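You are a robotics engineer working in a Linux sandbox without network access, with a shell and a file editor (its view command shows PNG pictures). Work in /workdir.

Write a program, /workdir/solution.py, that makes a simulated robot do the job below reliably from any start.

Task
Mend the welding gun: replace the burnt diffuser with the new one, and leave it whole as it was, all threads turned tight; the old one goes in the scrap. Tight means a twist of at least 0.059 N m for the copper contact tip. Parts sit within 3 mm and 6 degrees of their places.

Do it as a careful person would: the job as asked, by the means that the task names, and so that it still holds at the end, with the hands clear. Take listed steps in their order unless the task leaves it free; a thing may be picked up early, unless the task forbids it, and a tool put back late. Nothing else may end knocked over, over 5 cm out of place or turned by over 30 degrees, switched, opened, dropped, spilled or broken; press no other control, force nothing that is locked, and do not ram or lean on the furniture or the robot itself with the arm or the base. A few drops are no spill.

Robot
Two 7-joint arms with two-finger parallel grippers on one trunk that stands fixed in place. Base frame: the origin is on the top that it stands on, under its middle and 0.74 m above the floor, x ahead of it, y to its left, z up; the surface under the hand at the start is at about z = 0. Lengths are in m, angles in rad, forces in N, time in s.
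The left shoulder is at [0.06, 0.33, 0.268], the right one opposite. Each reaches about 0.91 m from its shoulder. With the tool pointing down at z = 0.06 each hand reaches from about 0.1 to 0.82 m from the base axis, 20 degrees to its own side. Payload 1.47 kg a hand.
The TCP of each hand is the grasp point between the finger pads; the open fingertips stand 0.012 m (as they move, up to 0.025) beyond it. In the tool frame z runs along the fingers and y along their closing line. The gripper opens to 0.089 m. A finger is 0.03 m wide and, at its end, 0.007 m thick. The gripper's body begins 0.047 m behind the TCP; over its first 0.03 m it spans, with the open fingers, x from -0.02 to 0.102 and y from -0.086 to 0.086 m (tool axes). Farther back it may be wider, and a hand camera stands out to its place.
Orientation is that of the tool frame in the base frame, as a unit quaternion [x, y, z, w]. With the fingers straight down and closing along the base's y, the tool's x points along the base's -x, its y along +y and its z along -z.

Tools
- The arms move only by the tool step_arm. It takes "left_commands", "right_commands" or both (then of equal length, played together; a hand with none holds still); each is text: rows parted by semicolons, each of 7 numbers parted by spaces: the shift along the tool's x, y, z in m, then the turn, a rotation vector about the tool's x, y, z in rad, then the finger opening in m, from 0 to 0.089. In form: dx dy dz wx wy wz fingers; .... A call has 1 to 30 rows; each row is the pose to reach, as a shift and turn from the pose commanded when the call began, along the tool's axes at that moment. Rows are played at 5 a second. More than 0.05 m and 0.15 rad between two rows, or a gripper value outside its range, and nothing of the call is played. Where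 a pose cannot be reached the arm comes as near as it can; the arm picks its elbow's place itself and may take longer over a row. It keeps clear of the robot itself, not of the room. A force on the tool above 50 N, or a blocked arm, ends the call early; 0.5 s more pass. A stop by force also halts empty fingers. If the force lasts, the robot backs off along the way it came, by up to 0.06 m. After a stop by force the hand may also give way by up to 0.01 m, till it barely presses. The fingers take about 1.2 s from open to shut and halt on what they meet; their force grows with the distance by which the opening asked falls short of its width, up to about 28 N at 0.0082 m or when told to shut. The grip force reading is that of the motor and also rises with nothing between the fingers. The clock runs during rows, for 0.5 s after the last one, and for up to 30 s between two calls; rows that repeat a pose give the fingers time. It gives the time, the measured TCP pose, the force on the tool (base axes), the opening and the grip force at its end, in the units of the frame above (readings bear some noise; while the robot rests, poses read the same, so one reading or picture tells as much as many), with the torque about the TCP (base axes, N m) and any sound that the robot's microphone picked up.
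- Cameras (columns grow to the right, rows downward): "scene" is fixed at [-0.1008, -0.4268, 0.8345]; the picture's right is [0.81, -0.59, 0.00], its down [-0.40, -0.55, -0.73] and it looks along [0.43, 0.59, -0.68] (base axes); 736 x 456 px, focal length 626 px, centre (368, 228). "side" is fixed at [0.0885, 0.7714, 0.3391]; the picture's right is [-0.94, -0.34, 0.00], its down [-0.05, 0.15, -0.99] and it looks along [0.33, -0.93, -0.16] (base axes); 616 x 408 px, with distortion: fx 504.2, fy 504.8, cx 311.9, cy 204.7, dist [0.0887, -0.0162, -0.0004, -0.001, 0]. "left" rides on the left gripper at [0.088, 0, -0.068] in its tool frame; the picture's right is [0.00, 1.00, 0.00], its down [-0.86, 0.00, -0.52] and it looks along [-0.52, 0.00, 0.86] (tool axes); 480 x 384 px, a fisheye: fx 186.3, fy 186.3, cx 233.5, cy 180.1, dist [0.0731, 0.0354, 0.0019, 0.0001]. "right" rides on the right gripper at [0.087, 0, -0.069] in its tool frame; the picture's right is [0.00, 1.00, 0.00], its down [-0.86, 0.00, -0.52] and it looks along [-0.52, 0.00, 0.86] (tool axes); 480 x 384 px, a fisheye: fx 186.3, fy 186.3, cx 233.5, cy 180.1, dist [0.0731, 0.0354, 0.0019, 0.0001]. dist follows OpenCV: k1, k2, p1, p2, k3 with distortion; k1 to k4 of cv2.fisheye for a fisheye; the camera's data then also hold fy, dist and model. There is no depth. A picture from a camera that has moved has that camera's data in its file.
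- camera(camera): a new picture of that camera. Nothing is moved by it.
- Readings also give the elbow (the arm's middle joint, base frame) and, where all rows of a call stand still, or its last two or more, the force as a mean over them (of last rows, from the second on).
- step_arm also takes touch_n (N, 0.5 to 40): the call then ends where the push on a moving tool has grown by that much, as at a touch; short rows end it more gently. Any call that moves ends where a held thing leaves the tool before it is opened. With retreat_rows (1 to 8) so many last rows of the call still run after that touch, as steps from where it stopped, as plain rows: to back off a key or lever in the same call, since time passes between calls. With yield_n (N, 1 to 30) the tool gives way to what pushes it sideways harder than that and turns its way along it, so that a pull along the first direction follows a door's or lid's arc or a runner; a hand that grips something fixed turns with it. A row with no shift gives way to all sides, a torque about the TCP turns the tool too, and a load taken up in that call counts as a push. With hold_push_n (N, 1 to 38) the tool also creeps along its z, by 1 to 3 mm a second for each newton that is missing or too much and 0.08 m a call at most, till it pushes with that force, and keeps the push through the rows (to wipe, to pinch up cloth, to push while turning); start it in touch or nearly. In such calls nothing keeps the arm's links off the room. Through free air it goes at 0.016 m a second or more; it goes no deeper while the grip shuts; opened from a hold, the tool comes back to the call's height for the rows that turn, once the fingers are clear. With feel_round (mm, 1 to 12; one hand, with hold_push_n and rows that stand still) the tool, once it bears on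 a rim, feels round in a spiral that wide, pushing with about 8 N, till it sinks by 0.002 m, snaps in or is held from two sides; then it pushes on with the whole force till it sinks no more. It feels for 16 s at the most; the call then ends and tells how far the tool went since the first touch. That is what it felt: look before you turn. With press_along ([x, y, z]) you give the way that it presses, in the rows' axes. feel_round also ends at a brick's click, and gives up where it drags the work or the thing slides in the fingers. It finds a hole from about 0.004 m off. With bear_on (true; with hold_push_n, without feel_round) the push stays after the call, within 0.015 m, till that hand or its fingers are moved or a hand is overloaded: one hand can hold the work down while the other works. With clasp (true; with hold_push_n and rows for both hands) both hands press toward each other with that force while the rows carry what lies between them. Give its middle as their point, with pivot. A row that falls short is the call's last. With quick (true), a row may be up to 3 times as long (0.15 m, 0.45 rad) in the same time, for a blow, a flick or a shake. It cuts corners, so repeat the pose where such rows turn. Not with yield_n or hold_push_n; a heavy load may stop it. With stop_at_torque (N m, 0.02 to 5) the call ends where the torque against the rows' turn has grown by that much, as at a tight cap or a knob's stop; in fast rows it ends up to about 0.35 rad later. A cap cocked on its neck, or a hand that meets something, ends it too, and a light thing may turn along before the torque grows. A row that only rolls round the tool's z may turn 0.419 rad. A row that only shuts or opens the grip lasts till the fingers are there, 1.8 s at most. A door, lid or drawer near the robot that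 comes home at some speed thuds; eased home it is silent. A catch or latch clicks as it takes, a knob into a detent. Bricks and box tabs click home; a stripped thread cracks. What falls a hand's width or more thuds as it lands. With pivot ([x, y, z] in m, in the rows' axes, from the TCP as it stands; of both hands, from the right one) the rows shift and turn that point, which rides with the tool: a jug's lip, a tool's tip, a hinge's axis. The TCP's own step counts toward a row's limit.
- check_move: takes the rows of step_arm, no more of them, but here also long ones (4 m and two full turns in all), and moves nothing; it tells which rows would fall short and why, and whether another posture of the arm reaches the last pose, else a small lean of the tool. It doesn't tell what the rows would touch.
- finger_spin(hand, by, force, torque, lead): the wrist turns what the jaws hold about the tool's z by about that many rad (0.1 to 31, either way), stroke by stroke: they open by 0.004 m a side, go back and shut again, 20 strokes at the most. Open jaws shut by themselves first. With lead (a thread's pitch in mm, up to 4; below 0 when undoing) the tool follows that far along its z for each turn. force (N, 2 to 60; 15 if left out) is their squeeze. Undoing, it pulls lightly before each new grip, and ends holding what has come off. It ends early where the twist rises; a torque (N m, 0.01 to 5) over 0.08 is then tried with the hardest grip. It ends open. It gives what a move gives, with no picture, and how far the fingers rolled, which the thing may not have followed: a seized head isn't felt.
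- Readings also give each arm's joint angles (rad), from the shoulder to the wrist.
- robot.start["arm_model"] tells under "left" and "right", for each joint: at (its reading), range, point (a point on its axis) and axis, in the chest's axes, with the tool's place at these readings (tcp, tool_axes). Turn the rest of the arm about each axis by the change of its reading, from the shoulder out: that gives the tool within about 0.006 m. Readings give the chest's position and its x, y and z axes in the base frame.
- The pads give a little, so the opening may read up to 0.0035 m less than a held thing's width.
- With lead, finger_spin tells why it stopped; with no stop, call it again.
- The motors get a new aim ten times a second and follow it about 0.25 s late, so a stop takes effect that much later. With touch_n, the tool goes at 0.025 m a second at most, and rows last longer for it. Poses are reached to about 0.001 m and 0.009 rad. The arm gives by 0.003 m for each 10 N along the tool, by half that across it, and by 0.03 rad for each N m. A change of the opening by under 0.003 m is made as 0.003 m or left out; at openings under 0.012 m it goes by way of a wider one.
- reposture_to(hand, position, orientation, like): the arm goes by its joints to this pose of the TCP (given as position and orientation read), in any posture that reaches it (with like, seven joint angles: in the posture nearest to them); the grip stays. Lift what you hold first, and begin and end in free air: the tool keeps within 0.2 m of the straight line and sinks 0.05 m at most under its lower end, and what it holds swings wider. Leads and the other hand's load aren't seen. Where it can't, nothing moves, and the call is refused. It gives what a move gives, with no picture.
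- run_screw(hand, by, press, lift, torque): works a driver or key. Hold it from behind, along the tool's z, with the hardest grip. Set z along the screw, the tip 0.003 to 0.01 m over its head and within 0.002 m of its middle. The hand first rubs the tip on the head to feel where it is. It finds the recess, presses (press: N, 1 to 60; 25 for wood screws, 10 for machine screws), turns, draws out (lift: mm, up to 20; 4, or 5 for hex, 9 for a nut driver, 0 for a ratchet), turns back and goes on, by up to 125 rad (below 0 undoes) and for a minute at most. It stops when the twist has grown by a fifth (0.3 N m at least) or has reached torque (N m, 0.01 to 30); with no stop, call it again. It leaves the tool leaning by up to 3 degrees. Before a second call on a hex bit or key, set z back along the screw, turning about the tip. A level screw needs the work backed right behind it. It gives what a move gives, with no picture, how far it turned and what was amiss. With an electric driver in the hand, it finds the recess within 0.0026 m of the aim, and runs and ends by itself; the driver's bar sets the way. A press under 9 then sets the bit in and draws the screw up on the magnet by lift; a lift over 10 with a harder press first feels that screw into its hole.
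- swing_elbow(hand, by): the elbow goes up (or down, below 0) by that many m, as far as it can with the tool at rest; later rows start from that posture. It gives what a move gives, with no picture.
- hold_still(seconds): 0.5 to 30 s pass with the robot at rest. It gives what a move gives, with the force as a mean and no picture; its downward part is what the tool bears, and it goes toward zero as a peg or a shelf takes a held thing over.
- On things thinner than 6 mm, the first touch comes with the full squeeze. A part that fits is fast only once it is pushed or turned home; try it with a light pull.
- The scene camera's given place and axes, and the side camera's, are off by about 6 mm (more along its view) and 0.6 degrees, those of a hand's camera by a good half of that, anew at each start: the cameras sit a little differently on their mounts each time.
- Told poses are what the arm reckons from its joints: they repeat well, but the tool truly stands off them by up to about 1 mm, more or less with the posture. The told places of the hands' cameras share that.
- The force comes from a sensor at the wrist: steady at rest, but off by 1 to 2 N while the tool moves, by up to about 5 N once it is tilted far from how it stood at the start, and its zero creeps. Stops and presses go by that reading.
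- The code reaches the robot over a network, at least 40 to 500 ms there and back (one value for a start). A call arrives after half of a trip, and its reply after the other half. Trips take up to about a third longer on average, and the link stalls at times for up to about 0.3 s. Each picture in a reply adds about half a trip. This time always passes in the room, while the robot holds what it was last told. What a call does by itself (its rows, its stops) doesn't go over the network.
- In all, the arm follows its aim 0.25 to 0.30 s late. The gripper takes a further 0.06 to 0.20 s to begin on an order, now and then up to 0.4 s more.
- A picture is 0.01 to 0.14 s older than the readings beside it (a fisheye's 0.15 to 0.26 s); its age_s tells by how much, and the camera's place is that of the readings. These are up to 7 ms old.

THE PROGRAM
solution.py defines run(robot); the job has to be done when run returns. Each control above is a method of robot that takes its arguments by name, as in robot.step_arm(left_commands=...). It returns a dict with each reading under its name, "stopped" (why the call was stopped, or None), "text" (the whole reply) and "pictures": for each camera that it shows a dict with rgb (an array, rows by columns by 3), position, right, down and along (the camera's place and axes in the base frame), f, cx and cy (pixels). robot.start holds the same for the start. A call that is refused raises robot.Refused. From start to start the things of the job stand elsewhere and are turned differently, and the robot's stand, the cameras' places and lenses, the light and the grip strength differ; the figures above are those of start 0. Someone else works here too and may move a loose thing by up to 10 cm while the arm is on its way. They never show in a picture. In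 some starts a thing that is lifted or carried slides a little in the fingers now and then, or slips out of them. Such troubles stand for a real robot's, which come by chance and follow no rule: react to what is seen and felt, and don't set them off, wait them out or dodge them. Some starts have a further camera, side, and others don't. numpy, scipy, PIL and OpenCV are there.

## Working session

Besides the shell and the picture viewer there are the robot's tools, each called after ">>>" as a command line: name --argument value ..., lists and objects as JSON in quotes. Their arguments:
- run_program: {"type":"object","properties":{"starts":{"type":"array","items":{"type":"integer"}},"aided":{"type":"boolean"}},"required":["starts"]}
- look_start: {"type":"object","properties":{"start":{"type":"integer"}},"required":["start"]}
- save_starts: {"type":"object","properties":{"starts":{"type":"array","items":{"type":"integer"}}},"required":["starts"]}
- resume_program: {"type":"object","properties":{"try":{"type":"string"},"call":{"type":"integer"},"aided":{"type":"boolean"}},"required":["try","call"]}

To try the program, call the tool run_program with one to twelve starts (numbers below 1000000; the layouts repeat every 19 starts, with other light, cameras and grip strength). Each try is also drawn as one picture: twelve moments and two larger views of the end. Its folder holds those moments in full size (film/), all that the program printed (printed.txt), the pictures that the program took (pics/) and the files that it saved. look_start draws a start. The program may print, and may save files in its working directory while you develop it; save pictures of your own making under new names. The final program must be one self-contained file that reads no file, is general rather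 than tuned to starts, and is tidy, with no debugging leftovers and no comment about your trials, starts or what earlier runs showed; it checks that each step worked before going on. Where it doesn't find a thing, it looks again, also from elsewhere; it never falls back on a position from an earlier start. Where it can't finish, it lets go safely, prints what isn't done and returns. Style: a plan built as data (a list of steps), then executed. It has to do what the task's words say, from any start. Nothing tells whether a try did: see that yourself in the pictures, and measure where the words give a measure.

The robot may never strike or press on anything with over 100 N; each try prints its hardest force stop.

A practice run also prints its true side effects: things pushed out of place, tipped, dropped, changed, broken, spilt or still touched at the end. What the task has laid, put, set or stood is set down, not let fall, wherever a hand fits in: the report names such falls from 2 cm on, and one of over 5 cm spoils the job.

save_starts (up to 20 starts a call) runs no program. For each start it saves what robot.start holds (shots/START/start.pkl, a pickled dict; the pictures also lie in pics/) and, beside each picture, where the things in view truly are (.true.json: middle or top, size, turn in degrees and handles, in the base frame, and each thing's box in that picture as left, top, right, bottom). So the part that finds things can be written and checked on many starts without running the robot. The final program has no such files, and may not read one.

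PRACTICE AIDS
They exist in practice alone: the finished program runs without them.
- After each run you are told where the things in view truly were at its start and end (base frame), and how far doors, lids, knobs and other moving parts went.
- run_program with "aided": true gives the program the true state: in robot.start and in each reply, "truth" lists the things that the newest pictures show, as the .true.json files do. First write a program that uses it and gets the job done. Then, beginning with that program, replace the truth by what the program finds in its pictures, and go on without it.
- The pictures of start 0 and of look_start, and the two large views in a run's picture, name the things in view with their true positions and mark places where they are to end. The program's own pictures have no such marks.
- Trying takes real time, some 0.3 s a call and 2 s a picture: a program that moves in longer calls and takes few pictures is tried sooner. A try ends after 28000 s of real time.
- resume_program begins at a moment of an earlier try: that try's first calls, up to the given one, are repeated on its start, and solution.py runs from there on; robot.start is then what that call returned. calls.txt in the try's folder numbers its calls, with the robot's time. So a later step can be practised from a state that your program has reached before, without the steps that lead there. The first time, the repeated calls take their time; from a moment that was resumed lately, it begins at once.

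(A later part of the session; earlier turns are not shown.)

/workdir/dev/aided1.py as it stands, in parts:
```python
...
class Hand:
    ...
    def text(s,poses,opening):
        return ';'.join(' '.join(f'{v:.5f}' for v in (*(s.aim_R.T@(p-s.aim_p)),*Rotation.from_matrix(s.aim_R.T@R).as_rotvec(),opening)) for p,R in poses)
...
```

View /workdir/runs/045_start107/film.png

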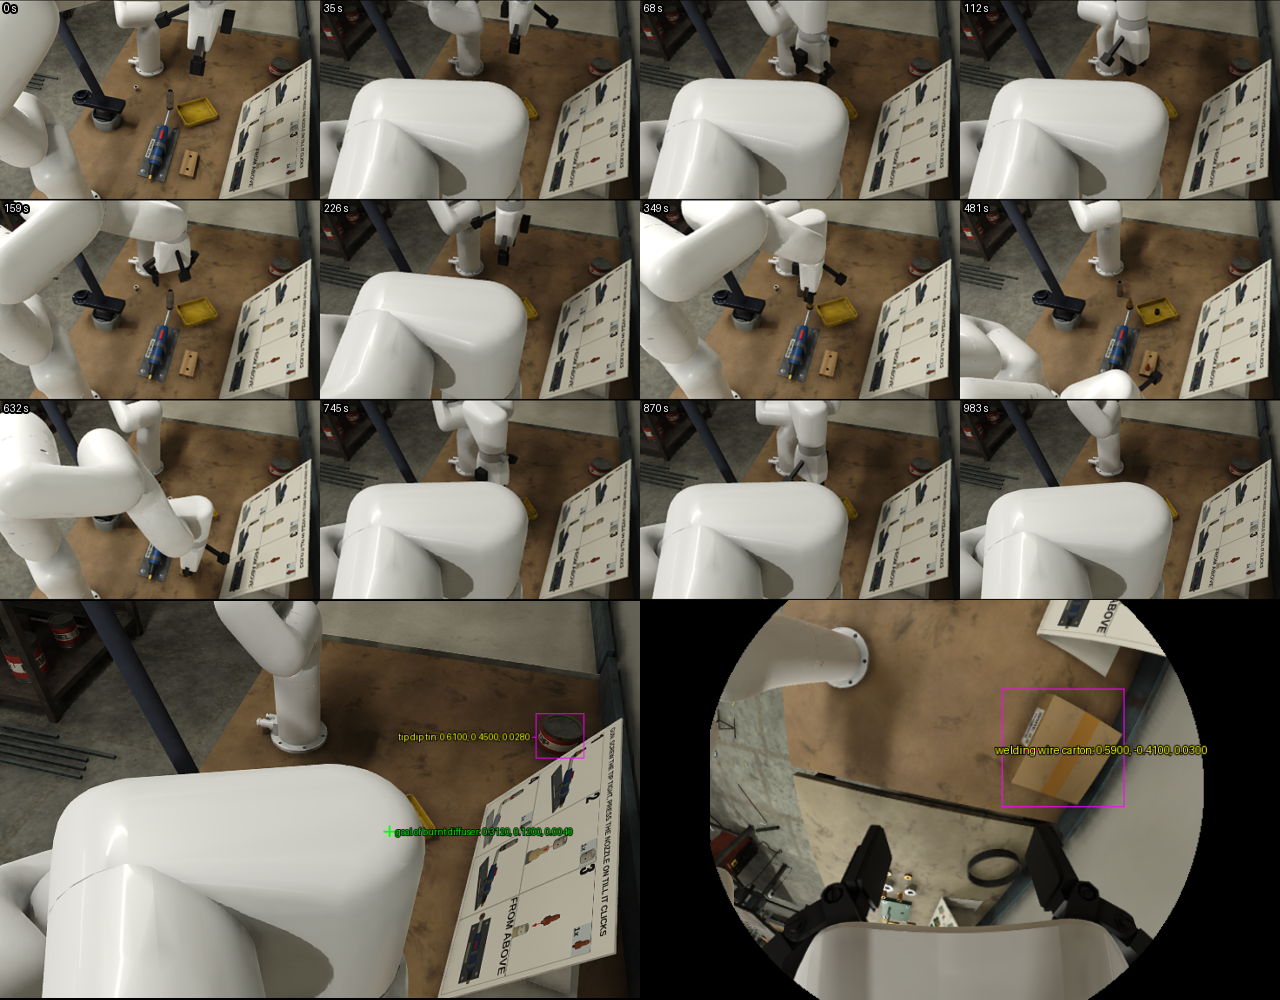

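View /workdir/runs/045_start111/film.png

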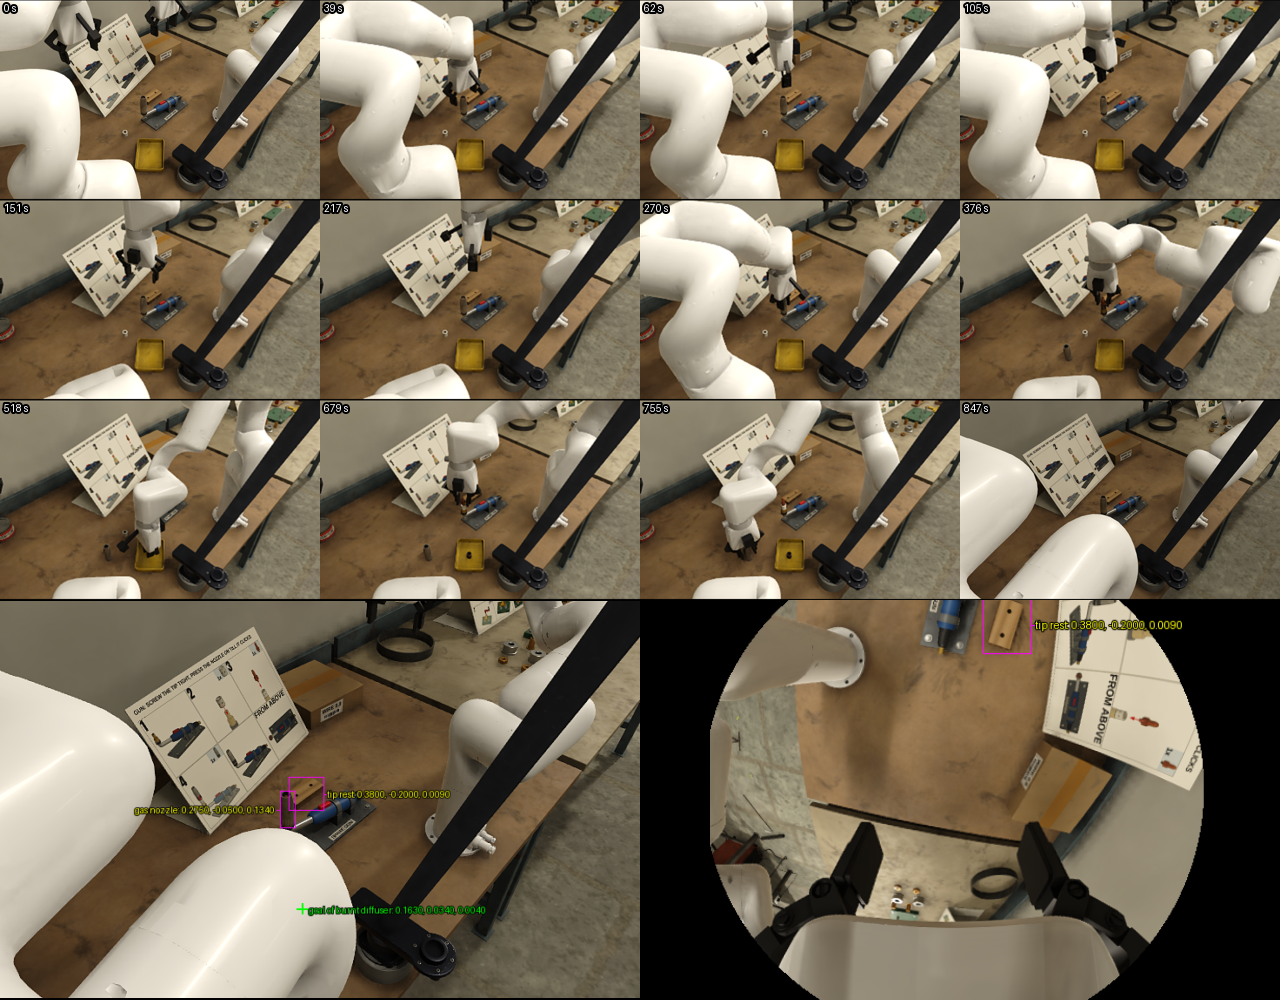

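```bash
cd /workdir && ls runs/045_start107 runs/045_start107/film; ls runs/045_start107/pics | wc -l; ls runs/045_start111/pics | tail -40 | head -60; cat runs/045_start107/printed.txt
```

```text
runs/045_start107:
calls.txt
film
film.png
pics
printed.txt
solution.py

runs/045_start107/film:
00_0s.png
01_35s.png
02_68s.png
03_112s.png
04_159s.png
05_226s.png
06_349s.png
07_481s.png
08_632s.png
09_745s.png
10_870s.png
11_983s.png
134
188_left.json
188_left.png
198_left.json
198_left.png
233_left.json
233_left.png
295_right.json
295_right.png
301_right.json
301_right.png
311_right.json
311_right.png
326_right.json
326_right.png
332_right.json
332_right.png
336_right.json
336_right.png
343_right.json
343_right.png
351_left.json
351_left.png
356_left.json
356_left.png
366_right.json
366_right.png
378_right.json
378_right.png
384_right.json
384_right.png
388_right.json
388_right.png
421_right.json
421_right.png
425_right.json
425_right.png
499_right.json
499_right.png
504_right.json
504_right.png
While trying to screw the contact tip in tight: the contact tip slipped out of the fingers.
The gun is mended.
```

```bash
cd /workdir && sed -n 420,900p solution.py
```

```text
    """The score and place of the best fit of a part that stands or lies on one of a grid of points."""
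    def best(middles, headings, inset):
        middles = middles.reshape(-1, 3)
        axes = [part.lying(UP, heading).axis for heading in headings] if lying else [UP]
        scores = np.mean([[outline_contrast(view, part, middles, axis, inset) for axis in axes] for view in views], 0)
        turn, place = np.unravel_index(scores.argmax(), scores.shape)
        return scores.max(), middles[place], axes[turn]

    _, middle, axis = best(ground + (part.width if lying else part.length) / 2 * UP, YAWS, part.width / 8)
    for span, cell, turn in ((0.0035, 0.0007, 0.08), (0.0008, 0.0002, 0.025)):
        headings = [heading_of(axis) + end + turn * k for end in (0, np.pi) for k in range(-2, 3)]
        _, middle, axis = best(level_grid(middle, span, cell), headings, 0)
    score = best(middle, [heading_of(axis)], part.width / 8)[0]
    return score, Place(State.LYING if lying else State.STANDING, middle - axis * part.length / 2, axis)


def find_standing(view, part, near, reach):
    """The foot of a part that stands within reach of a point, or None."""
    if part.bore:
        top = find_bore(view, near + part.length * UP, part.bore, reach)
        return None if top is None else top - part.length * UP
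    score, place = fit_outline([view], part, level_grid(near, reach, 0.0015), lying=False)
    return place.foot if score > CLEAR_OUTLINE else None

# ---------------------------------------------------------------------------------------------- the bench

def block(spot, size, along=0.0):
    """Points that fill a box standing on the bench, shifted along the spot's heading."""
    length, width, height = (np.linspace(0, edge, int(edge / 0.006) + 2) for edge in size)
    points = np.stack(np.meshgrid(length - size[0] / 2 + along, width - size[1] / 2, height), -1).reshape(-1, 3)
    return Rotation.from_euler("z", spot.heading).apply(points) + spot.middle


def over(points, spot, size, along=0.0):
    """Which of the points lie over such a box."""
    local = (points - spot.middle) @ Rotation.from_euler("z", spot.heading).as_matrix()
    return (np.abs(local[..., :2] - [along, 0]) < np.divide(size[:2], 2)).all(-1)


def rod(foot, axis, radius, length):
    """Points on a cylinder."""
    across = direction(heading_of(axis) + np.pi / 2)
    ring = Rotation.from_rotvec(np.outer(YAWS[::2], axis)).apply(radius * across)
    return (foot + ring + np.linspace(0, length, int(length / 0.006) + 2)[:, None, None] * axis).reshape(-1, 3)


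def room_for_hand(obstacles, pose):
    """The gap between the hand at a pose and the nearest obstacle."""
    boxes = np.array([
        (0, 0.018, 0.03, pose.opening + 0.017, 0.014),      # fingertips: x and z of the middle, then the size
        (0, -0.009, 0.03, pose.opening + 0.026, 0.04),      # fingers
        (0, -0.045, 0.02, pose.opening + 0.1, 0.05),        # their links
        (0.004, -0.062, 0.056, 0.104, 0.036),               # lower body
        (0, -0.14, 0.074, 0.1, 0.12),                       # upper body
        (-0.045, -0.102, 0.024, 0.036, 0.038),              # block on its back
        (0.075, -0.098, 0.075, 0.026, 0.062),               # camera
        (0, -0.27, 0.1, 0.1, 0.14)])                        # wrist
    points = (obstacles - pose.position) @ tool_axes(pose.yaw, pose.lean)
    gaps = np.maximum(np.abs(points[:, None] - np.insert(boxes[:, :2], 1, 0, axis=1)) - boxes[:, 2:] / 2, 0)
    return np.sqrt((gaps ** 2).sum(2).min())


def fingertips(yaw, lean, share):
    """From the TCP to a point on the fingertips' edge: -1 is their lower corner and 1 the upper."""
    return tool_axes(yaw, lean) @ [share * np.sign(lean) * FINGER_WIDTH / 2, 0, FINGERTIP]


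def standing_grasps(part, place):
    """Poses that take a standing part; the hand leans only if there is no room otherwise."""
    for lean, yaw in product((0.0, 0.3, -0.3, 0.6), HEX_YAWS if part is TIP else YAWS):
        position = at_height(place.foot - fingertips(yaw, lean, -abs(lean)),
                             place.foot[2] + part.pinch - fingertips(yaw, lean, -1)[2])
        load = Load(part, (place.foot - position) @ tool_axes(yaw, lean), lean)
        yield Pose(position, yaw, lean, part.opening, 2 * (lean != 0) + abs(lean), load)


def righting_grasps(part, place):
    """Poses that take a lying part at such a lean that the opposite lean makes it upright."""
    middle = part.middle(place)
    for lean, axis in product(LEANS, (place.axis, -place.axis) if part is NEW else (place.axis,)):
        foot, yaw = middle - part.length / 2 * axis, heading_of(axis) + np.pi * (lean < 0)
        position = at_height(foot + part.low_pinch * axis - fingertips(yaw, lean, 1),
                             middle[2] - part.width / 2 + 0.002 - fingertips(yaw, lean, -1)[2])
        load = Load(part, (foot - position) @ tool_axes(yaw, lean), lean - np.sign(lean) * (np.pi / 2 + part.droop))
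        yield Pose(position, yaw, lean, part.opening, 0.0, load)


def any_grasps(part, place):
    """Poses that take a part anyhow, only to move it; best across its middle and from straight above."""
    middle = part.middle(place)
    under = middle - (part.length if place.state is State.STANDING else part.width) / 2 * UP
    for turn, lean, rise, gap in product(YAWS, (0.0, 0.55, -0.55, 0.95), (0, 0.25), (0.014, 0.006)):
        yaw, slant = heading_of(place.axis) + turn, abs(np.sin(turn))
        opening = part.length * slant + part.width * abs(np.cos(turn)) + gap
        centred = middle + (0.002 + (rise - 0.5) * part.width) * UP - fingertips(yaw, lean, -1)
        leeway = (part.length / 2 - 0.008) * (slant < 0.1) + 0.011 * (lean == 0)
        cost = abs(np.sin(2 * turn)) + 0.5 * slant + abs(lean) + 2 * rise - 50 * gap
        for shift in {share * leeway for share in (0, -0.6, 0.6, -1, 1) if opening <= WIDE}:
            position = centred + shift * direction(yaw)
            load = Load(part, (under - position) @ tool_axes(yaw, lean), lean, -turn)
            yield Pose(position, yaw, lean, opening, cost + 20 * abs(shift), load)


class Bench:
    """What is known of the things on the bench."""

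    def __init__(self):
        self.gun = self.tray = self.rest = self.leaflet = None
        self.places = {part: Place(State.HOME) for part in (NOZZLE, TIP, BURNT)} | {NEW: Place(State.LOST)}

    def note(self, views):
        """Find the tray and the tip rest in views of the whole bench."""
        self.tray = agreed(map(find_tray, views), "scrap tray")
        self.rest = agreed(map(find_rest, views), "tip rest")

    def in_tray(self, points, margin=0.0):
        return over(points, self.tray, TRAY_SIZE - 2 * margin)

    def holes(self):
        """The mouths of the two holes in the tip rest."""
        along = HOLE_SPACING / 2 * direction(self.rest.heading)
        return [at_height(self.rest.middle + end * along, REST_SIZE[2]) for end in (-1, 1)]

    def ground(self, points, sunk=0.0):
        """The points moved onto what lies under them; at a hole of the tip rest they are sunk by so much."""
        sunk = sunk * sum(apart(points, hole) < HOLE_RADIUS for hole in self.holes())
        heights = [TRAY_FLOOR * self.in_tray(points), (REST_SIZE[2] - sunk) * over(points, self.rest, REST_SIZE),
                   PLATE[0][2] * over(points, self.gun, *PLATE)]
        return points * [1, 1, 0] + np.max(heights, 0)[..., None] * UP

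    def obstacles(self, without=None):
        """Points on everything that the hand has to keep off."""
        gun = self.gun
        top = max([NEW.top] + [part.top for part, place in self.places.items() if place.state is State.HOME])
        tray = block(self.tray, TRAY_SIZE)
        clouds = [rod(gun.middle, UP, NOZZLE.width / 2, top), block(self.rest, REST_SIZE - 0.003 * UP),
                  tray[~self.in_tray(tray, 0.005)], *(block(gun, *box) for box in (PLATE, *HANDLE))]
        if self.leaflet is not None:
            edge = self.leaflet.middle + np.outer(np.linspace(-0.5, 0.5, 90) * LEAFLET_SIZE[0],
                                                  direction(self.leaflet.heading))
            slope = LEAFLET_SIZE[1] * direction(self.leaflet.heading + np.pi / 2) + LEAFLET_SIZE[2] * UP
            clouds += [edge + share * slope for share in np.linspace(0, 1, 45)]
        clouds += [rod(place.foot, place.axis, part.width / 2, part.length) for part, place in self.places.items()
                   if place.foot is not None and part is not without]
        return np.vstack(clouds)

    def free_spots(self, hand):
        """Places where a part can be stood, the roomiest near the gun first."""
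        spots = level_grid(at_height(BENCH_MIDDLE, 0), 0.3, 0.02).reshape(-1, 3)
        spots = spots[(np.abs(spots[:, 0] - BENCH_MIDDLE[0]) < 0.13) & ~self.in_tray(spots)
                      & (np.abs(apart(spots, hand.base) - 0.4) < 0.18)]
        room = cKDTree(self.obstacles()[:, :2]).query(spots[:, :2])[0]
        return spots[np.argsort(0.05 * apart(spots, self.gun.middle) - np.minimum(room, 0.09))]


# ---------------------------------------------------------------------------------------------- the hands

def rows_text(rows):
    return ";".join(" ".join(f"{value:.5f}" for value in row) for row in rows)


class Hand:
    """One arm with its camera, moved in base coordinates."""

    def __init__(self, robot, side):
        self.robot, self.side = robot, side
        self.mirror = 1 if side == "left" else -1
        self.base = np.array([0.06, 0.33 * self.mirror])
        waiting = np.array([0.33, 0.42 * self.mirror, 0.36])
        self.parked = Pose(waiting, self.bearing(waiting) + self.mirror)
        self.load, self.stuck = None, False
        self.mount, self.tint = Mount(), None
        self.gun = None                 # the gun's axis as this arm reckons it
        self.feeler = FINGERTIP         # how far over a surface this arm reckons itself when shut fingers touch it
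        self.read(robot.start)
        self.aim, self.aim_axes, self.opening = self.position, self.axes, min(self.width, WIDE)
        self.yaw, self.lean = self.unwound(heading_of(self.axes[:, 1]) - np.pi / 2, self.position), 0.0

    def read(self, reply):
        side = self.side
        self.stopped, self.heard = reply.get("stopped"), reply.get("heard") or ""
        self.position = np.array(reply[side + "_position"])
        self.axes = Rotation.from_quat(reply[side + "_orientation"]).as_matrix()
        self.force = np.array(reply[side + "_force"])
        self.twist = reply[side + "_moment"][2]
        self.width = reply[side + "_grip_width"]
        self.joints = reply[side + "_joint angles"]

    def look(self):
        self.play([(self.aim, self.aim_axes)])
        reply = self.robot.camera(camera=self.side)
        view = View(reply["pictures"][self.side], self.mount, self.tint)
        self.tint = view.tint
        return view

    def dropped(self):
        return self.load is not None and (self.width < 0.004 or "left the" in (self.stopped or ""))

    def bearing(self, point):
        return heading_of(point[:2] - self.base)

    def unwound(self, yaw, point):
        """The same yaw, counted so that the wrist gets there without passing its stop."""
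        return self.bearing(point) + (yaw - self.bearing(point)) % (2 * np.pi)

    def carrying(self, foot, yaws):
        """Poses at which the load's foot is at a point."""
        lean = self.load.lean
        return [Pose(foot - tool_axes(yaw, lean) @ self.load.foot, yaw, lean, self.loose()) for yaw in yaws]

    def loose(self):
        """An opening that frees what is held."""
        return min(self.width + 0.017, WIDE)

    def cost(self, pose, obstacles, least_room):
        """How cramped and awkward a pose is; infinite if it will not do."""
        wrist = pose.position + tool_axes(pose.yaw, pose.lean) @ WRIST
        roll = abs(wrap(pose.yaw - self.bearing(pose.position) - np.pi))
        if roll > 2.85 or apart(wrist, self.base) < 0.16 or (room := room_for_hand(obstacles, pose)) < least_room:
            return np.inf
        return pose.cost - 100 * min(room, 0.02) + max(roll - 1.6, 0) + 0.05 * abs(wrap(pose.yaw - self.yaw))

    def reaches(self, pose):
        """Whether the hand can go over to a pose and down to it."""
        turn = Rotation.from_matrix(self.aim_axes.T @ tool_axes(pose.yaw, pose.lean)).as_rotvec()
        roll = self.yaw - self.unwound(pose.yaw, pose.position)
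        if abs(roll) > 2 and turn[2] * roll < 0:
            turn *= 1 - 2 * np.pi / np.linalg.norm(turn)
        stops = [at_height(pose.position, max(pose.position[2], SAFE_Z)), pose.position]
        rows = [[*(self.aim_axes.T @ (stop - self.aim)), *turn, self.opening] for stop in stops]
        try:
            reply = self.robot.check_move(**{self.side + "_commands": rows_text(rows)})
        except self.robot.Refused:
            return False
        return "every row is in reach" in reply["text"]

    def send(self, rows, position, axes, loaded, **options):
        """Play rows and keep track of the commanded pose, which the robot does not report."""
        self.read(self.robot.step_arm(**{self.side + "_commands": rows_text(rows)}, **options))
        short = not loaded and np.linalg.norm(self.position - position) > 0.006
        lost_track = self.stopped or short or "feel_round" in options
        gain = 1.0 if lost_track else 0.0 if loaded else 0.35
        self.aim = position + gain * (self.position - position)
        self.aim_axes = axes @ Rotation.from_rotvec(
            gain * Rotation.from_matrix(axes.T @ self.axes).as_rotvec()).as_matrix()
        if lost_track:
            self.yaw += wrap(heading_of(self.axes[:, 1]) - np.pi / 2 - self.yaw)
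            self.lean = np.arcsin(self.axes[2, 0])
        if self.dropped():
            raise Trouble(f"the {self.load.part.name} slipped out of the fingers")
        self.stuck = not options and short and not self.stopped
        if not options and (short or self.stopped and not loaded):
            raise Trouble(f"the {self.side} hand did not get where it was sent")

    def play(self, poses, loaded=False, **options):
        rows = [[*(self.aim_axes.T @ (position - self.aim)),
                 *Rotation.from_matrix(self.aim_axes.T @ axes).as_rotvec(), self.opening]
                for position, axes in poses]
        self.send(rows, *poses[-1], loaded, **options)

    def move(self, position, yaw=None, lean=None, step=0.035, settle=0, **options):
        """Go in a straight line."""
        start = np.array([*self.aim, self.yaw, self.lean])
        end = np.array([*position, self.yaw if yaw is None else self.unwound(yaw, position),
                        self.lean if lean is None else lean])
        way = end - start
        count = int(max(np.linalg.norm(way[:3]) / step, np.linalg.norm(way[3:]) / 0.13)) + 1
        points = [start + way * min(k + 1, count) / count for k in range(count + settle)]
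        batch = 20 if np.linalg.norm(way[3:]) > 2.6 else 30
        for first in range(0, len(points), batch):
            stretch = points[first:first + batch]
            self.yaw, self.lean = stretch[-1][3:]
            self.play([(point[:3], tool_axes(*point[3:])) for point in stretch], **options)
            if self.stopped:
                break

    def to_height(self, z, **options):
        self.move(at_height(self.aim, z), **options)

    def swing_to(self, pose):
        """Go by the joints to a pose, into the posture with the elbow up."""
        bearing, yaw = self.bearing(pose.position), self.unwound(pose.yaw, pose.position)
        axes = tool_axes(yaw, pose.lean)
        upright = [-self.mirror * bearing, self.joints[1], 0, self.joints[3], 0, abs(self.joints[5]),
                   self.mirror * (yaw - bearing - np.pi)]
        with suppress(self.robot.Refused):
            self.read(self.robot.reposture_to(hand=self.side, position=pose.position.tolist(), like=upright,
                                              orientation=Rotation.from_matrix(axes).as_quat().tolist()))
            self.aim, self.aim_axes, self.yaw, self.lean = pose.position, axes, yaw, pose.lean
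            self.stuck = False

    def straighten(self, swing):
        """Bring back an elbow that has swung aside by so much, or a wrist that has turned over."""
        if abs(self.joints[2]) > swing or self.joints[5] < 0:
            self.to_height(max(self.aim[2], SAFE_Z + 0.03))
            self.swing_to(Pose(self.aim, self.yaw, self.lean))

    def rise_clear(self):
        if self.position[2] < SAFE_Z - 0.003:
            self.to_height(SAFE_Z)
        self.straighten(0.5 + abs(self.lean))

    def travel(self, position, yaw, lean=0.0):
        """Go up, across and down."""
        self.rise_clear()
        self.move(at_height(position, max(position[2], SAFE_Z)), yaw, lean)
        self.straighten(1.2)
        if self.aim[2] > position[2] + 0.002:
            self.move(position)

    def fingers(self, opening):
        self.opening = opening
        self.play([(self.aim, self.aim_axes)] * 2, loaded=True)

    def shut_on(self, part, anyhow=False):
        """Shut the fingers and tell whether they hold something of the part's size."""
        self.fingers(0)
        if anyhow:
            return 0.005 < self.width < np.hypot(part.length, part.width)
        return -0.0045 < self.width - part.width < 0.003

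    def let_go(self):
        self.load = None
        self.fingers(self.loose())

    def touch_down(self, lowest, force=2.5, step=0.002):
        """Go down till something is felt; tell whether it was."""
        self.to_height(lowest, step=step, touch_n=force)
        return bool(self.stopped)

    def descend(self, z):
        """Go down through what should be free air; a touch at the very end does not matter."""
        if self.touch_down(z, force=6, step=0.005) and self.position[2] > z + 0.003:
            raise Trouble(f"the {self.side} hand met something on its way down")

    def feel_in(self):
        """Search round for the way in, with the load bearing on a rim."""
        self.play([(self.aim, self.aim_axes)] * 3, hold_push_n=5, feel_round=3,
                  press_along=(self.aim_axes.T @ -UP).tolist())

    def sink(self, goal, aside, entered, depth):
        """Lower the load into or over its seat, whose rim it should reach with the TCP at the goal.

        The load may have slid in the fingers, so the rim's height is first felt a little aside.
        """
        self.move(goal + aside + self.load.part.slack * UP)
        if not self.touch_down(goal[2] - 0.01):
            raise Trouble(f"the {self.load.part.name} did not meet its seat")
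        rim = self.position[2]
        for shift in (0, 0.0025, -0.0025, 0.005, -0.005):
            self.to_height(rim + 0.003, step=0.01)
            self.move(at_height(goal + shift * direction(self.yaw), rim + 0.003))
            self.touch_down(rim - depth)
            if self.position[2] > rim - entered:
                self.feel_in()
            if self.position[2] <= rim - entered and apart(self.position, goal) < 0.008:
                return
        raise Trouble(f"the {self.load.part.name} does not go in")

    def strain(self, rise, rest_force, turn=0.0):
        """Pull or push a little further, giving way sideways; returns the upward force on the tool."""
        sideways = (self.force - rest_force) * [1, 1, 0]
        self.move(self.aim + GIVE * sideways + rise * UP, self.yaw + turn, settle=1, loaded=True)
        return self.force[2] - rest_force[2]

    def roll(self, angle, step=0.41, **options):
        """Turn about the fingers' axis, clockwise from above for a positive angle."""
        count = int(abs(angle) / step) + 1
        rows = [[0, 0, 0, 0, 0, angle * (k + 1) / count, self.opening] for k in range(count)]
        self.yaw -= angle
        self.send(rows, self.aim, self.aim_axes @ Rotation.from_euler("z", angle).as_matrix(), True, **options)

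    def park(self):
        if np.linalg.norm(self.position - self.parked.position) > 0.02:
            self.travel(self.parked.position, self.parked.yaw)


# ---------------------------------------------------------------------------------------------- the job

class Job:
    """The actions that the plan is made of. One hand works at a time; the other waits at the side."""

    def __init__(self, robot):
        self.hands = {side: Hand(robot, side) for side in ("left", "right")}
        self.hand = self.hands["right"]
        self.bench = Bench()
        self.places = self.bench.places
        self.first_views = None
        self.vain_tours = 0
        self.leads = []                 # places already looked at for a part that is missing

    # Choosing a hand and a pose

    def use(self, hand):
        for other in self.hands.values():
            if other is not hand:
                other.park()
        self.hand = hand
        return hand

    def hands_for(self, *points):
        """The hands, the one that is best placed for all these points first."""
        def awkwardness(hand):
            distances = apart(points, hand.base)
            return max(distances.max(), 0.55) + max(0.2 - distances.min(), 0) - 0.02 * (hand is self.hand)
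        return sorted(self.hands.values(), key=awkwardness)

    def best_pose(self, hand, poses, without=None, least_room=ROOM):
        """The roomiest and easiest of these poses that the hand reaches, or None."""
        obstacles = self.bench.obstacles(without)
        costed = [pose._replace(cost=hand.cost(pose, obstacles, least_room)) for pose in poses]
        ranked = sorted((pose for pose in costed if pose.cost < np.inf), key=lambda pose: pose.cost)
        if not ranked:
            return None
        self.use(hand).rise_clear()
        ever_sparser = np.unique(np.geomspace(1, len(ranked), 120).round().astype(int)) - 1
        pose = next((ranked[k] for k in ever_sparser if hand.reaches(ranked[k])), None)
        return pose

    def gun_yaw(self):
        """A yaw that meets the tip on its flats and leaves the wrist half a turn to go anticlockwise."""
        flats = self.bench.gun.heading + np.pi / 2
        return flats + np.round((self.hand.bearing(self.hand.gun) + np.pi / 2 - flats) / (np.pi / 3)) * np.pi / 3

    # Looking and feeling

    def tour(self):
        """Views of the whole bench from the vantage points, which are shifted after each tour that was in vain."""
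        detour = np.array([DETOURS[self.vain_tours % len(DETOURS)], 0, 0])
        self.vain_tours += 1
        views = []
        for side, position, yaw in VANTAGES:
            hand = self.use(self.hands[side])
            hand.opening = 0 if hand.load else WIDE
            hand.travel(position + detour, yaw)
            views.append(hand.look())
        return views

    def survey(self):
        views = self.tour()
        self.bench.gun = agreed(map(find_gun, views), "gun")
        self.bench.note(views)
        self.first_views, self.vain_tours = views, 0

    def calibrate(self, side):
        """Look at the nozzle's mouth from all round to learn how the camera sits, then feel where the nozzle is."""
        hand, gun = self.use(self.hands[side]), self.bench.gun.middle
        hand.opening = WIDE
        views, mouths = [], []
        for turn, z in CALIBRATION_VIEWS:
            pose = Pose(at_height(gun, z), hand.bearing(gun) + np.pi + hand.mirror * turn)
            hand.rise_clear()
            if hand.reaches(pose):
                hand.travel(pose.position, pose.yaw)
                view = hand.look()
                mouth = find_bore(view, at_height(gun, NOZZLE.top), NOZZLE.bore, 0.025)
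                if mouth is not None:
                    views.append(view)
                    mouths.append(mouth)
        if len(views) < 4:
            raise Trouble("the nozzle's mouth showed in too few views")
        mount, axis, misfit = fit_mount(views, mouths)
        if misfit > 1.0:
            raise Trouble("the views of the nozzle's mouth disagree")
        hand.gun = axis
        self.feel_axis()
        hand.feeler += self.feel_top(NOZZLE) - NOZZLE.top
        hand.mount = mount._replace(shift=hand.gun - axis)
        self.bench.gun = self.bench.gun._replace(middle=hand.gun)
        for view, (taken_by, _, _) in zip(self.first_views, VANTAGES):
            if taken_by == side:
                view.remount(hand.mount)
        self.bench.note(self.first_views)
        self.bench.leaflet = find_leaflet(self.first_views, self.bench.gun)

    def feel_axis(self):
        """Grip the nozzle from two sides by turns; each grip draws the hand toward its axis."""
        hand, z = self.hand, NOZZLE.seat + NOZZLE.grip + 0.005
        hand.opening = NOZZLE.opening
        hand.travel(at_height(hand.gun, z + 0.05), self.gun_yaw())
        hand.descend(z)
```

```bash
cd /workdir && sed -n 900,1349p solution.py
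```

```text
        hand.descend(z)
        for turn in (0, np.pi / 2, 0, np.pi / 2):
            hand.move(at_height(hand.gun, z), self.gun_yaw() + turn, settle=1)
            if not hand.shut_on(NOZZLE):
                raise Trouble("the fingers missed the nozzle")
            closing = direction(hand.yaw + np.pi / 2)
            hand.gun = hand.gun + (hand.position - hand.gun) @ closing * closing
            hand.fingers(NOZZLE.opening)

    def feel_top(self, part):
        """Touch the top of the gun with shut fingers, where this part's top should be, and tell its height."""
        hand = self.hand
        hand.rise_clear()
        hand.fingers(0)
        clearance = 0.012 if self.places[part].state is State.HOME else 0.04
        hand.travel(at_height(hand.gun, part.top + FINGERTIP + clearance), self.gun_yaw())
        hand.touch_down(part.top + FINGERTIP - 0.005)
        return hand.position[2] - hand.feeler

    def look_closely(self, point):
        """Two near views of a point on the bench, from different sides and with little in the way."""
        obstacles = self.bench.obstacles()
        tall = cKDTree(obstacles[obstacles[:, 2] > 0.03])
        poses = []
        for yaw, z, out in product(YAWS[::2], (0.11, 0.16, 0.22), (0, CAMERA[0])):
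            position = at_height(point + out * direction(yaw), z)
            clear = tall.query(np.linspace(point, position + tool_axes(yaw) @ CAMERA, 20)[5:])[0].min()
            poses.append(Pose(position, yaw, cost=20 * (z + out / 2) - 200 * min(clear, 0.03)))
        views = []
        for hand in self.hands_for(point):
            while len(views) < 2 and (pose := self.best_pose(hand, poses)):
                hand.opening = WIDE
                hand.travel(pose.position, pose.yaw)
                views.append(hand.look())
                poses = [other for other in poses if abs(wrap(other.yaw - pose.yaw)) > 1.5]
        return views

    def identify(self, part, point):
        """How clearly a close look shows the part near a point, and its place."""
        views = self.look_closely(point)
        if not views:
            return 0, None
        reach = 0.015 + part.length / 3
        if part.bore:
            feet = [find_standing(view, part, self.bench.ground(point), reach) for view in views]
            if all(foot is not None and apart(foot, feet[0]) < 0.004 for foot in feet):
                return 1, Place(State.STANDING, self.bench.ground(np.mean(feet, 0)))
        around = level_grid(point, reach, 0.002)
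        fits = [fit_outline(views, part, self.bench.ground(around), lying=True)]
        if not part.bore:
            fits.append(fit_outline(views, part, self.bench.ground(around, part.stud), lying=False))
        return max(fits, key=lambda fit: fit[0])

    def search(self, part):
        """Look over the whole bench for a part, then closely at the likeliest places."""
        views = self.tour()
        with suppress(Trouble):
            self.bench.note(views)
        points = views[0].overhead(0.012)[0]
        obstacles = np.vstack([self.bench.obstacles()] + [rod(at_height(hand.base, 0), UP, radius, 0.2)
                                                          for hand in self.hands.values() for radius in (0.05, 0.06)])
        obstacles = obstacles[(obstacles[:, 2] > 0.03) | (part is NEW)]
        likeness = sum((view.shows(points, obstacles) + 0.15)
                       * (white_spots(view) if part is NEW else changed_spots(view, first, part))
                       for view, first in zip(views, self.first_views))
        for hand in self.hands.values():
            likeness[apart(points, hand.base) < 0.07] = 0
        for lead in self.leads:
            likeness[apart(points, lead) < 0.03] *= 0.6
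        best_score, best_place = FAINT_OUTLINE, None
        for point in peaks(points, likeness, max(0.15, 0.4 * likeness.max()), 4, spacing=25):
            self.leads.append(point)
            score, place = self.identify(part, point)
            if score > best_score:
                best_score, best_place = score, place
            if best_score > CLEAR_OUTLINE:
                self.vain_tours = 0
                break
        if best_place is None:
            raise Trouble(f"the {part.name} is not to be seen")
        scrapped = part is BURNT and self.bench.in_tray(part.middle(best_place))
        self.places[part] = best_place._replace(state=State.SCRAPPED) if scrapped else best_place

    def still_stands(self, part, tolerance):
        """Look at a standing part, note where it is and tell whether that is where it was thought to be."""
        place = self.places[part]
        foot = find_standing(self.hand.look(), part, place.foot, 0.03 if part.bore else 0.01)
        self.places[part] = Place(State.LOST) if foot is None else place._replace(foot=foot)
        return foot is not None and apart(foot, place.foot) < tolerance

    def seen_again(self, finder, spot, name):
        """The tray or the rest as seen now from above. If it is not where it was, the whole bench is looked at anew."""
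        hand = self.hand
        poses = [Pose(at_height(spot.middle, z), yaw, 0.0, hand.width, 10 * z) for yaw in YAWS for z in (0.19, SAFE_Z)]
        for _ in range(2):
            pose = self.best_pose(hand, poses)
            if not pose:
                raise Trouble(f"the {hand.side} hand cannot get over the {name}")
            hand.travel(pose.position, pose.yaw)
            found = finder(hand.look())
            if found and apart(found.middle, spot.middle) < 0.025:
                return found
            poses = [other for other in poses if abs(wrap(other.yaw - pose.yaw)) > 1]
        self.bench.note(self.tour())
        raise Trouble(f"the {name} is not where it was")

    # Taking a part

    def choose_grasp(self, part):
        """The hand and the pose with which to take a loose part, if possible in a way that leaves it upright."""
        place = self.places[part]
        goal = self.bench.tray if part is BURNT else self.bench.gun
        ways = [(standing_grasps if place.state is State.STANDING else righting_grasps, ROOM), (any_grasps, LEAST_ROOM)]
        for (grasps, room), hand in product(ways[part is BURNT:], self.hands_for(place.foot, goal.middle)):
            if pose := self.best_pose(hand, grasps(part, place), part, room):
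                return hand, pose
        self.places[part] = Place(State.LOST)
        raise Trouble(f"neither hand can get at the {part.name}")

    def pick(self, part):
        """Take a loose part. If it is not where it was, only note that."""
        lying = self.places[part].state is State.LYING
        hand, pose = self.choose_grasp(part)
        hand.opening = pose.opening
        hand.travel(pose.position + HOVER * UP, pose.yaw, pose.lean)
        if lying or self.close_in(part, pose):
            self.places[part] = Place(State.LOST)
            if lying:
                hand.descend(pose.position[2])
            if not hand.shut_on(part, anyhow=lying or pose.load.heading is not None):
                raise Trouble(f"the fingers missed the {part.name}")
            self.lift(pose.load, hand.aim[2] + 0.03)

    def close_in(self, part, pose):
        """Go down round a standing part, centring on it by sight; tell whether it has stayed where it was."""
        hand, offset = self.hand, pose.position - self.places[part].foot
        if not self.still_stands(part, 0.006):
            return False
        hand.move(self.places[part].foot + offset + HOVER * UP)
        hand.descend(pose.position[2])
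        if not self.still_stands(part, 0.004):
            return False
        hand.move(at_height(self.places[part].foot + offset, hand.aim[2]))
        return True

    def lift(self, load, z):
        self.hand.load, self.leads = load, []
        self.places[load.part] = Place(State.HELD)
        self.hand.to_height(z, step=0.01)

    def grip_on_gun(self, part, foot):
        """Shut the fingers on a part whose foot is at this height on the gun; returns the force felt before that."""
        hand = self.hand
        hand.rise_clear()
        hand.opening = part.opening
        hand.travel(at_height(hand.gun, foot + part.grip + 0.05), self.gun_yaw())
        hand.descend(foot + part.grip)
        rest_force = hand.force
        if not hand.shut_on(part):
            self.places[part] = Place(State.LOST)
            raise Trouble(f"the {part.name} is not on the gun")
        return rest_force

    def take_off(self, part):
        """Take a part off the gun, with a hand that also reaches the place where it goes."""
        goal = {TIP: self.bench.rest, BURNT: self.bench.tray}.get(part, self.bench.gun)
        self.use(self.hands_for(self.bench.gun.middle, goal.middle)[0])
        foot = part.seat
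        if part is not TIP and self.places[part].state is State.ON_GUN:
            foot = max(self.feel_top(part) - part.length, foot)
        rest_force = self.grip_on_gun(part, foot)
        self.places[part] = Place(State.ON_GUN)
        if part is NOZZLE:
            self.wiggle_off(rest_force)
        elif part is TIP:
            self.unscrew(rest_force)
        self.lift(Load(part, part.grip * UP), (TIP.top if part is NOZZLE else NEW.top) + part.grip + 0.017)

    def wiggle_off(self, rest_force):
        """Draw the nozzle from its seat, twisting it to and fro to ease it."""
        hand = self.hand
        start = hand.position[2]
        for stroke in range(40):
            pull = -hand.strain(0.0007, rest_force, 0.1 if stroke % 8 < 4 else -0.1)
            if hand.position[2] > start + 0.011 and pull < 5:
                hand.move(at_height(hand.gun, hand.position[2] + 0.003), loaded=True)
                return
        raise Trouble("the nozzle does not come off")

    def unscrew(self, rest_force):
        """Undo the gripped tip by half turns, till a light pull finds it free."""
        hand, z = self.hand, TIP.seat + TIP.grip
        for stroke in range(16):
            hand.roll(-np.pi)
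            z = min(z + 0.0005, TIP.seat + TIP.grip + 0.005)
            if stroke >= 6:
                hand.move(at_height(hand.gun, z + 0.003), settle=1, loaded=True)
                if hand.force[2] - rest_force[2] > -3:
                    return
                hand.move(at_height(hand.gun, z), loaded=True)
            hand.fingers(TIP.opening)
            hand.roll(np.pi)
            hand.move(at_height(hand.gun, z), self.gun_yaw())
            rest_force = hand.force
            if not hand.shut_on(TIP):
                break
        raise Trouble("the contact tip does not come out")

    # Putting a part down

    def leave(self, part, foot):
        """Let go of a part that has been set down, draw back and see that it stands."""
        hand, upright = self.hand, self.hand.load.heading is None
        hand.let_go()
        self.places[part] = Place(State.STANDING, foot) if upright else Place(State.LOST)
        hand.to_height(hand.aim[2] + HOVER, step=0.015)
        if upright:
            self.still_stands(part, 0.01)

    def set_down(self, part, pose):
        hand = self.hand
        hand.travel(pose.position + (part.slack + 0.004) * UP, pose.yaw, pose.lean)
        if not hand.touch_down(pose.position[2] - 0.014):
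            raise Trouble(f"the {part.name} found no ground")
        self.leave(part, pose.position + tool_axes(pose.yaw, pose.lean) @ hand.load.foot)

    def put_aside(self, part):
        """Put the held part down in a free spot; if it will lie, then so that there is room to right it."""
        hand, obstacles = self.hand, self.bench.obstacles()

        def will_do(spot, pose):
            if hand.load.heading is None:
                return True
            place = part.lying(spot + part.width / 2 * UP, pose.yaw + hand.load.heading)
            return any(hand.cost(grasp, obstacles, 0.012) < np.inf for grasp in righting_grasps(part, place))

        for spot in self.bench.free_spots(hand)[5 * hand.load.doubts:][:20]:
            poses = [pose for pose in hand.carrying(spot, YAWS) if will_do(spot, pose)]
            if pose := self.best_pose(hand, poses):
                return self.set_down(part, pose)
        raise Trouble(f"there is no room for the {part.name}")

    def scrap(self, part):
        hand = self.hand
        tray = self.bench.tray = self.seen_again(find_tray, self.bench.tray, "scrap tray")
        poses = [pose._replace(cost=20 * abs(shift)) for shift in (0, 0.025, -0.025)
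                 for pose in hand.carrying(tray.middle + shift * direction(tray.heading) + TRAY_FLOOR * UP, YAWS)]
        pose = self.best_pose(hand, poses)
        if not pose:
            raise Trouble("the hand cannot get into the scrap tray")
        self.set_down(part, pose)
        if self.places[part].state is State.STANDING and self.bench.in_tray(self.places[part].foot):
            self.places[part] = self.places[part]._replace(state=State.SCRAPPED)

    def put_in_rest(self, part):
        """Sink the tip's stud into one of the holes of its rest; without room there, stand it on the bench."""
        hand = self.hand
        self.bench.rest = self.seen_again(find_rest, self.bench.rest, "tip rest")
        poses = [pose for hole in self.bench.holes()
                 for pose in hand.carrying(hole - part.stud * UP, YAWS if hand.load.lean else HEX_YAWS)]
        pose = self.best_pose(hand, poses, least_room=LEAST_ROOM)
        if not pose:
            return self.put_aside(part)
        to_foot = tool_axes(pose.yaw, pose.lean) @ hand.load.foot
        hand.travel(pose.position + HOVER * UP, pose.yaw, pose.lean)
        hole = find_bore(hand.look(), pose.position + to_foot + part.stud * UP, HOLE_RADIUS, 0.014)
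        if hole is None:
            raise Trouble("the hole of the tip rest is not to be seen")
        hand.sink(hole - to_foot, (self.bench.rest.middle - hole) * [0.5, 0.5, 0], entered=0.005, depth=0.012)
        self.leave(part, hole - part.stud * UP)

    # Putting a part on the gun

    def put_on(self, part):
        """Fit the held part, then feel whether it is there with its top where it belongs."""
        hand = self.hand
        {NEW: self.slip_on, TIP: self.screw_in, NOZZLE: self.wiggle_on}[part]()
        hand.let_go()
        self.places[part] = Place(State.ON_GUN)
        excess = self.feel_top(part) - part.top
        if part is NOZZLE and -0.0025 < excess < NOZZLE_SEAT + 0.003:
            self.press_home()
            excess = self.feel_top(part) - part.top
        if not -0.0025 < excess < 0.0012:
            raise Trouble(f"the {part.name} is not home")
        if part is NEW:     # the bare post is just as tall
            self.grip_on_gun(part, part.seat)
            hand.let_go()
        self.places[part] = Place(State.HOME)

    def onto_post(self, part, yaw, entered, depth):
        hand = self.hand
        goal = at_height(hand.gun, NEW.top + part.grip)
        hand.travel(goal + (part.slack + 0.004) * UP, yaw)
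        hand.sink(goal, 0.0035 * direction(yaw + np.pi / 2), entered, depth)

    def slip_on(self):
        self.onto_post(NEW, self.gun_yaw(), entered=0.008, depth=NEW.length + 0.004)

    def screw_in(self):
        """Set the tip's stud into the thread, and turn it by half turns till it is tight."""
        hand, home, start = self.hand, TIP.seat + TIP.grip, self.gun_yaw() + np.pi
        self.onto_post(TIP, start, entered=0.003, depth=TIP.stud)
        self.places[TIP] = Place(State.ON_GUN)
        hand.let_go()
        for stroke in range(16):
            hand.move(at_height(hand.gun, home + max(0.004 - 0.0005 * stroke, 0)), start)
            rest_twist = hand.twist
            if not hand.shut_on(TIP):
                break
            hand.roll(np.pi, step=0.2, stop_at_torque=0.06)
            if hand.stopped:
                for _ in range(6):
                    hand.roll(0.02)
                    if hand.twist - rest_twist > TIGHT:
                        return
            hand.fingers(TIP.opening)
            hand.roll(hand.yaw - start)
        raise Trouble("the contact tip does not come tight")

    def wiggle_on(self):
        """Lower the nozzle over tip and diffuser, and work it onto its seat as far as the grip bears."""
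        hand, home = self.hand, NOZZLE.seat + NOZZLE.grip
        hand.travel(at_height(hand.gun, SAFE_Z), self.gun_yaw())
        rest_force = hand.force
        hand.touch_down(home, step=0.003)
        if hand.position[2] > home + NOZZLE_SEAT + 0.006:
            hand.feel_in()
        for stroke in range(40):
            push = hand.strain(-0.0007, rest_force, 0.1 if stroke % 8 < 4 else -0.1)
            if push > 16 or hand.stopped or "snap" in hand.heard:
                break

    def press_home(self):
        """Press firmly on the nozzle, which the shut fingers are touching, and keep them over its axis."""
        hand = self.hand
        rest_force = hand.force
        for _ in range(30):
            drift = (hand.position - hand.gun) * [1, 1, 0]
            hand.move(hand.aim - drift / 2 - 0.0015 * UP, settle=1, loaded=True)
            if hand.force[2] - rest_force[2] > 34 or hand.stopped:
                break
        hand.move(at_height(hand.gun, hand.position[2] + 0.01), step=0.008, loaded=True)

    # The plan's actions

    def bring(self, part, goal):
        """Do whatever the part's present state calls for, till it is in the state wanted."""
        for _ in range(16):
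            state = self.places[part].state
            if state is goal:
                return
            if state is State.LOST:
                self.search(part)
            elif state in (State.HOME, State.ON_GUN):
                self.take_off(part)
            elif state is not State.HELD:
                self.pick(part)
            else:
                self.put(part, goal)
        raise Trouble(f"the {part.name} does not stay put")

    def put(self, part, goal):
        """Put the held part where it goes. Unless it is held squarely and surely, it is put down to be taken again."""
        load = self.use(next(hand for hand in self.hands.values() if hand.load)).load
        if load.heading is not None and goal is not State.SCRAPPED or load.doubts > 1:
            self.put_aside(part)
        elif goal is State.SCRAPPED:
            self.scrap(part)
        elif goal is State.HOME and not (load.lean or load.doubts):
            self.put_on(part)
        elif part is TIP:
            self.put_in_rest(part)
        else:
            self.put_aside(part)

    def withdraw(self):
        for hand in self.hands.values():
            hand.rise_clear()
            hand.opening = 0 if hand.load else WIDE
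            hand.park()

    def recover(self):
        """After a trouble: note a part that has been lost, open empty fingers, and get a stuck arm free."""
        for hand in self.hands.values():
            if hand.dropped():
                over_gun = apart(hand.position, hand.gun) < 0.04
                self.places[hand.load.part] = Place(State.ON_GUN if over_gun else State.LOST)
                hand.load = None
            if hand.load:
                hand.load = hand.load._replace(doubts=hand.load.doubts + 1)
            elif hand.opening == 0:
                hand.let_go()
            if hand.stuck and hand.position[2] > FREE_AIR:
                hand.swing_to(hand.parked)

    def give_up(self):
        """Put down whatever is held, and draw the hands clear."""
        for hand in self.hands.values():
            if hand.load:
                self.put(hand.load.part, State.STANDING)
        self.withdraw()


# ---------------------------------------------------------------------------------------------- the plan

class Step(NamedTuple):
    words: str
    action: Callable
    arguments: tuple = ()


PLAN = [
    Step("find the gun, the scrap tray and the tip rest", Job.survey),
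    Step("measure the gun's axis with the left hand", Job.calibrate, ("left",)),
    Step("measure the gun's axis with the right hand", Job.calibrate, ("right",)),
    Step("find the new diffuser", Job.bring, (NEW, State.STANDING)),
    Step("pull the gas nozzle off and stand it aside", Job.bring, (NOZZLE, State.STANDING)),
    Step("unscrew the contact tip and stand it in its rest", Job.bring, (TIP, State.STANDING)),
    Step("lift the burnt diffuser off and put it in the scrap", Job.bring, (BURNT, State.SCRAPPED)),
    Step("slip the new diffuser on", Job.bring, (NEW, State.HOME)),
    Step("screw the contact tip in tight", Job.bring, (TIP, State.HOME)),
    Step("push the gas nozzle home", Job.bring, (NOZZLE, State.HOME)),
    Step("draw the hands clear", Job.withdraw),
]
GIVE_UP = Step("put things down safely", Job.give_up)
ATTEMPTS = 8


def carry_out(job, step, failures):
    """Try a step till it works; tell whether it did."""
    for attempt in range(ATTEMPTS):
        try:
            if attempt or step is GIVE_UP:
                job.recover()
            step.action(job, *step.arguments)
            return True
        except failures as trouble:
            print(f"While trying to {step.words}: {trouble}.")
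    return False


def run(robot):
    job, failures = Job(robot), (Trouble, robot.Refused)
    for number, step in enumerate(PLAN):
        if not carry_out(job, step, failures):
            carry_out(job, GIVE_UP, failures)
            print("Not done: " + "; ".join(left.words for left in PLAN[number:]) + ".")
            return
    print("The gun is mended.")
```

```bash
cd /workdir && grep -n "left the\|camera" runs/045_start107/calls.txt | cut -c1-140 | tail -50; sed -n 1,3p runs/045_start107/calls.txt | cut -c1-200
python3 - <<'E'
from PIL import Image, ImageDraw
import glob
fs=sorted(glob.glob('runs/045_start107/pics/*.png'), key=lambda f:int(f.split('/')[-1].split('_')[0]))[-20:]
W=Image.new('RGB',(5*384,4*308))
for k,f in enumerate(fs):
    im=Image.open(f).convert('RGB').resize((384,308)); ImageDraw.Draw(im).text((3,3),f.split('/')[-1],fill='yellow'); W.paste(im,((k%5)*384,(k//5)*308))
W.save('view/s107_last.png')
E
```

```text
107:107 150.9 s camera
112:112 154.1 s camera
117:117 159.3 s camera
143:143 209.6 s camera
147:147 216.9 s camera
153:153 227.4 s camera
157:157 234.7 s camera
176:176 254.0 s camera
190:190 267.7 s camera
224:224 316.3 s camera
275:275 396.9 s camera
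281:281 402.0 s camera
290:290 415.0 s camera
304:304 435.1 s camera
313:313 447.7 s camera
345:345 459.5 s camera
349:349 464.3 s camera
361:361 484.9 s camera
367:367 491.4 s camera
371:371 496.3 s camera
405:405 552.9 s camera
409:409 557.8 s camera
415:415 563.8 s camera
419:419 568.7 s camera
425:425 574.5 s camera
429:429 579.4 s camera
435:435 585.4 s camera
439:439 590.1 s camera
445:445 596.1 s camera
449:449 600.8 s camera
455:455 606.5 s camera
459:459 611.3 s camera
465:465 617.1 s camera
469:469 621.9 s camera
475:475 627.6 s camera
479:479 632.5 s camera
485:485 638.5 s camera
489:489 643.4 s camera
495:495 649.2 s camera
499:499 654.1 s camera
508:508 668.5 s camera
514:514 678.4 s camera
522:522 691.0 s camera
526:526 698.3 s camera
533:533 707.4 s camera
541:541 717.3 s camera
547:547 725.8 s camera
551:551 730.5 s camera
638:638 889.2 s camera
642:642 893.9 s camera
1 2.8 s step_arm
2 4.5 s step_arm
3 5.3 s step_arm
```

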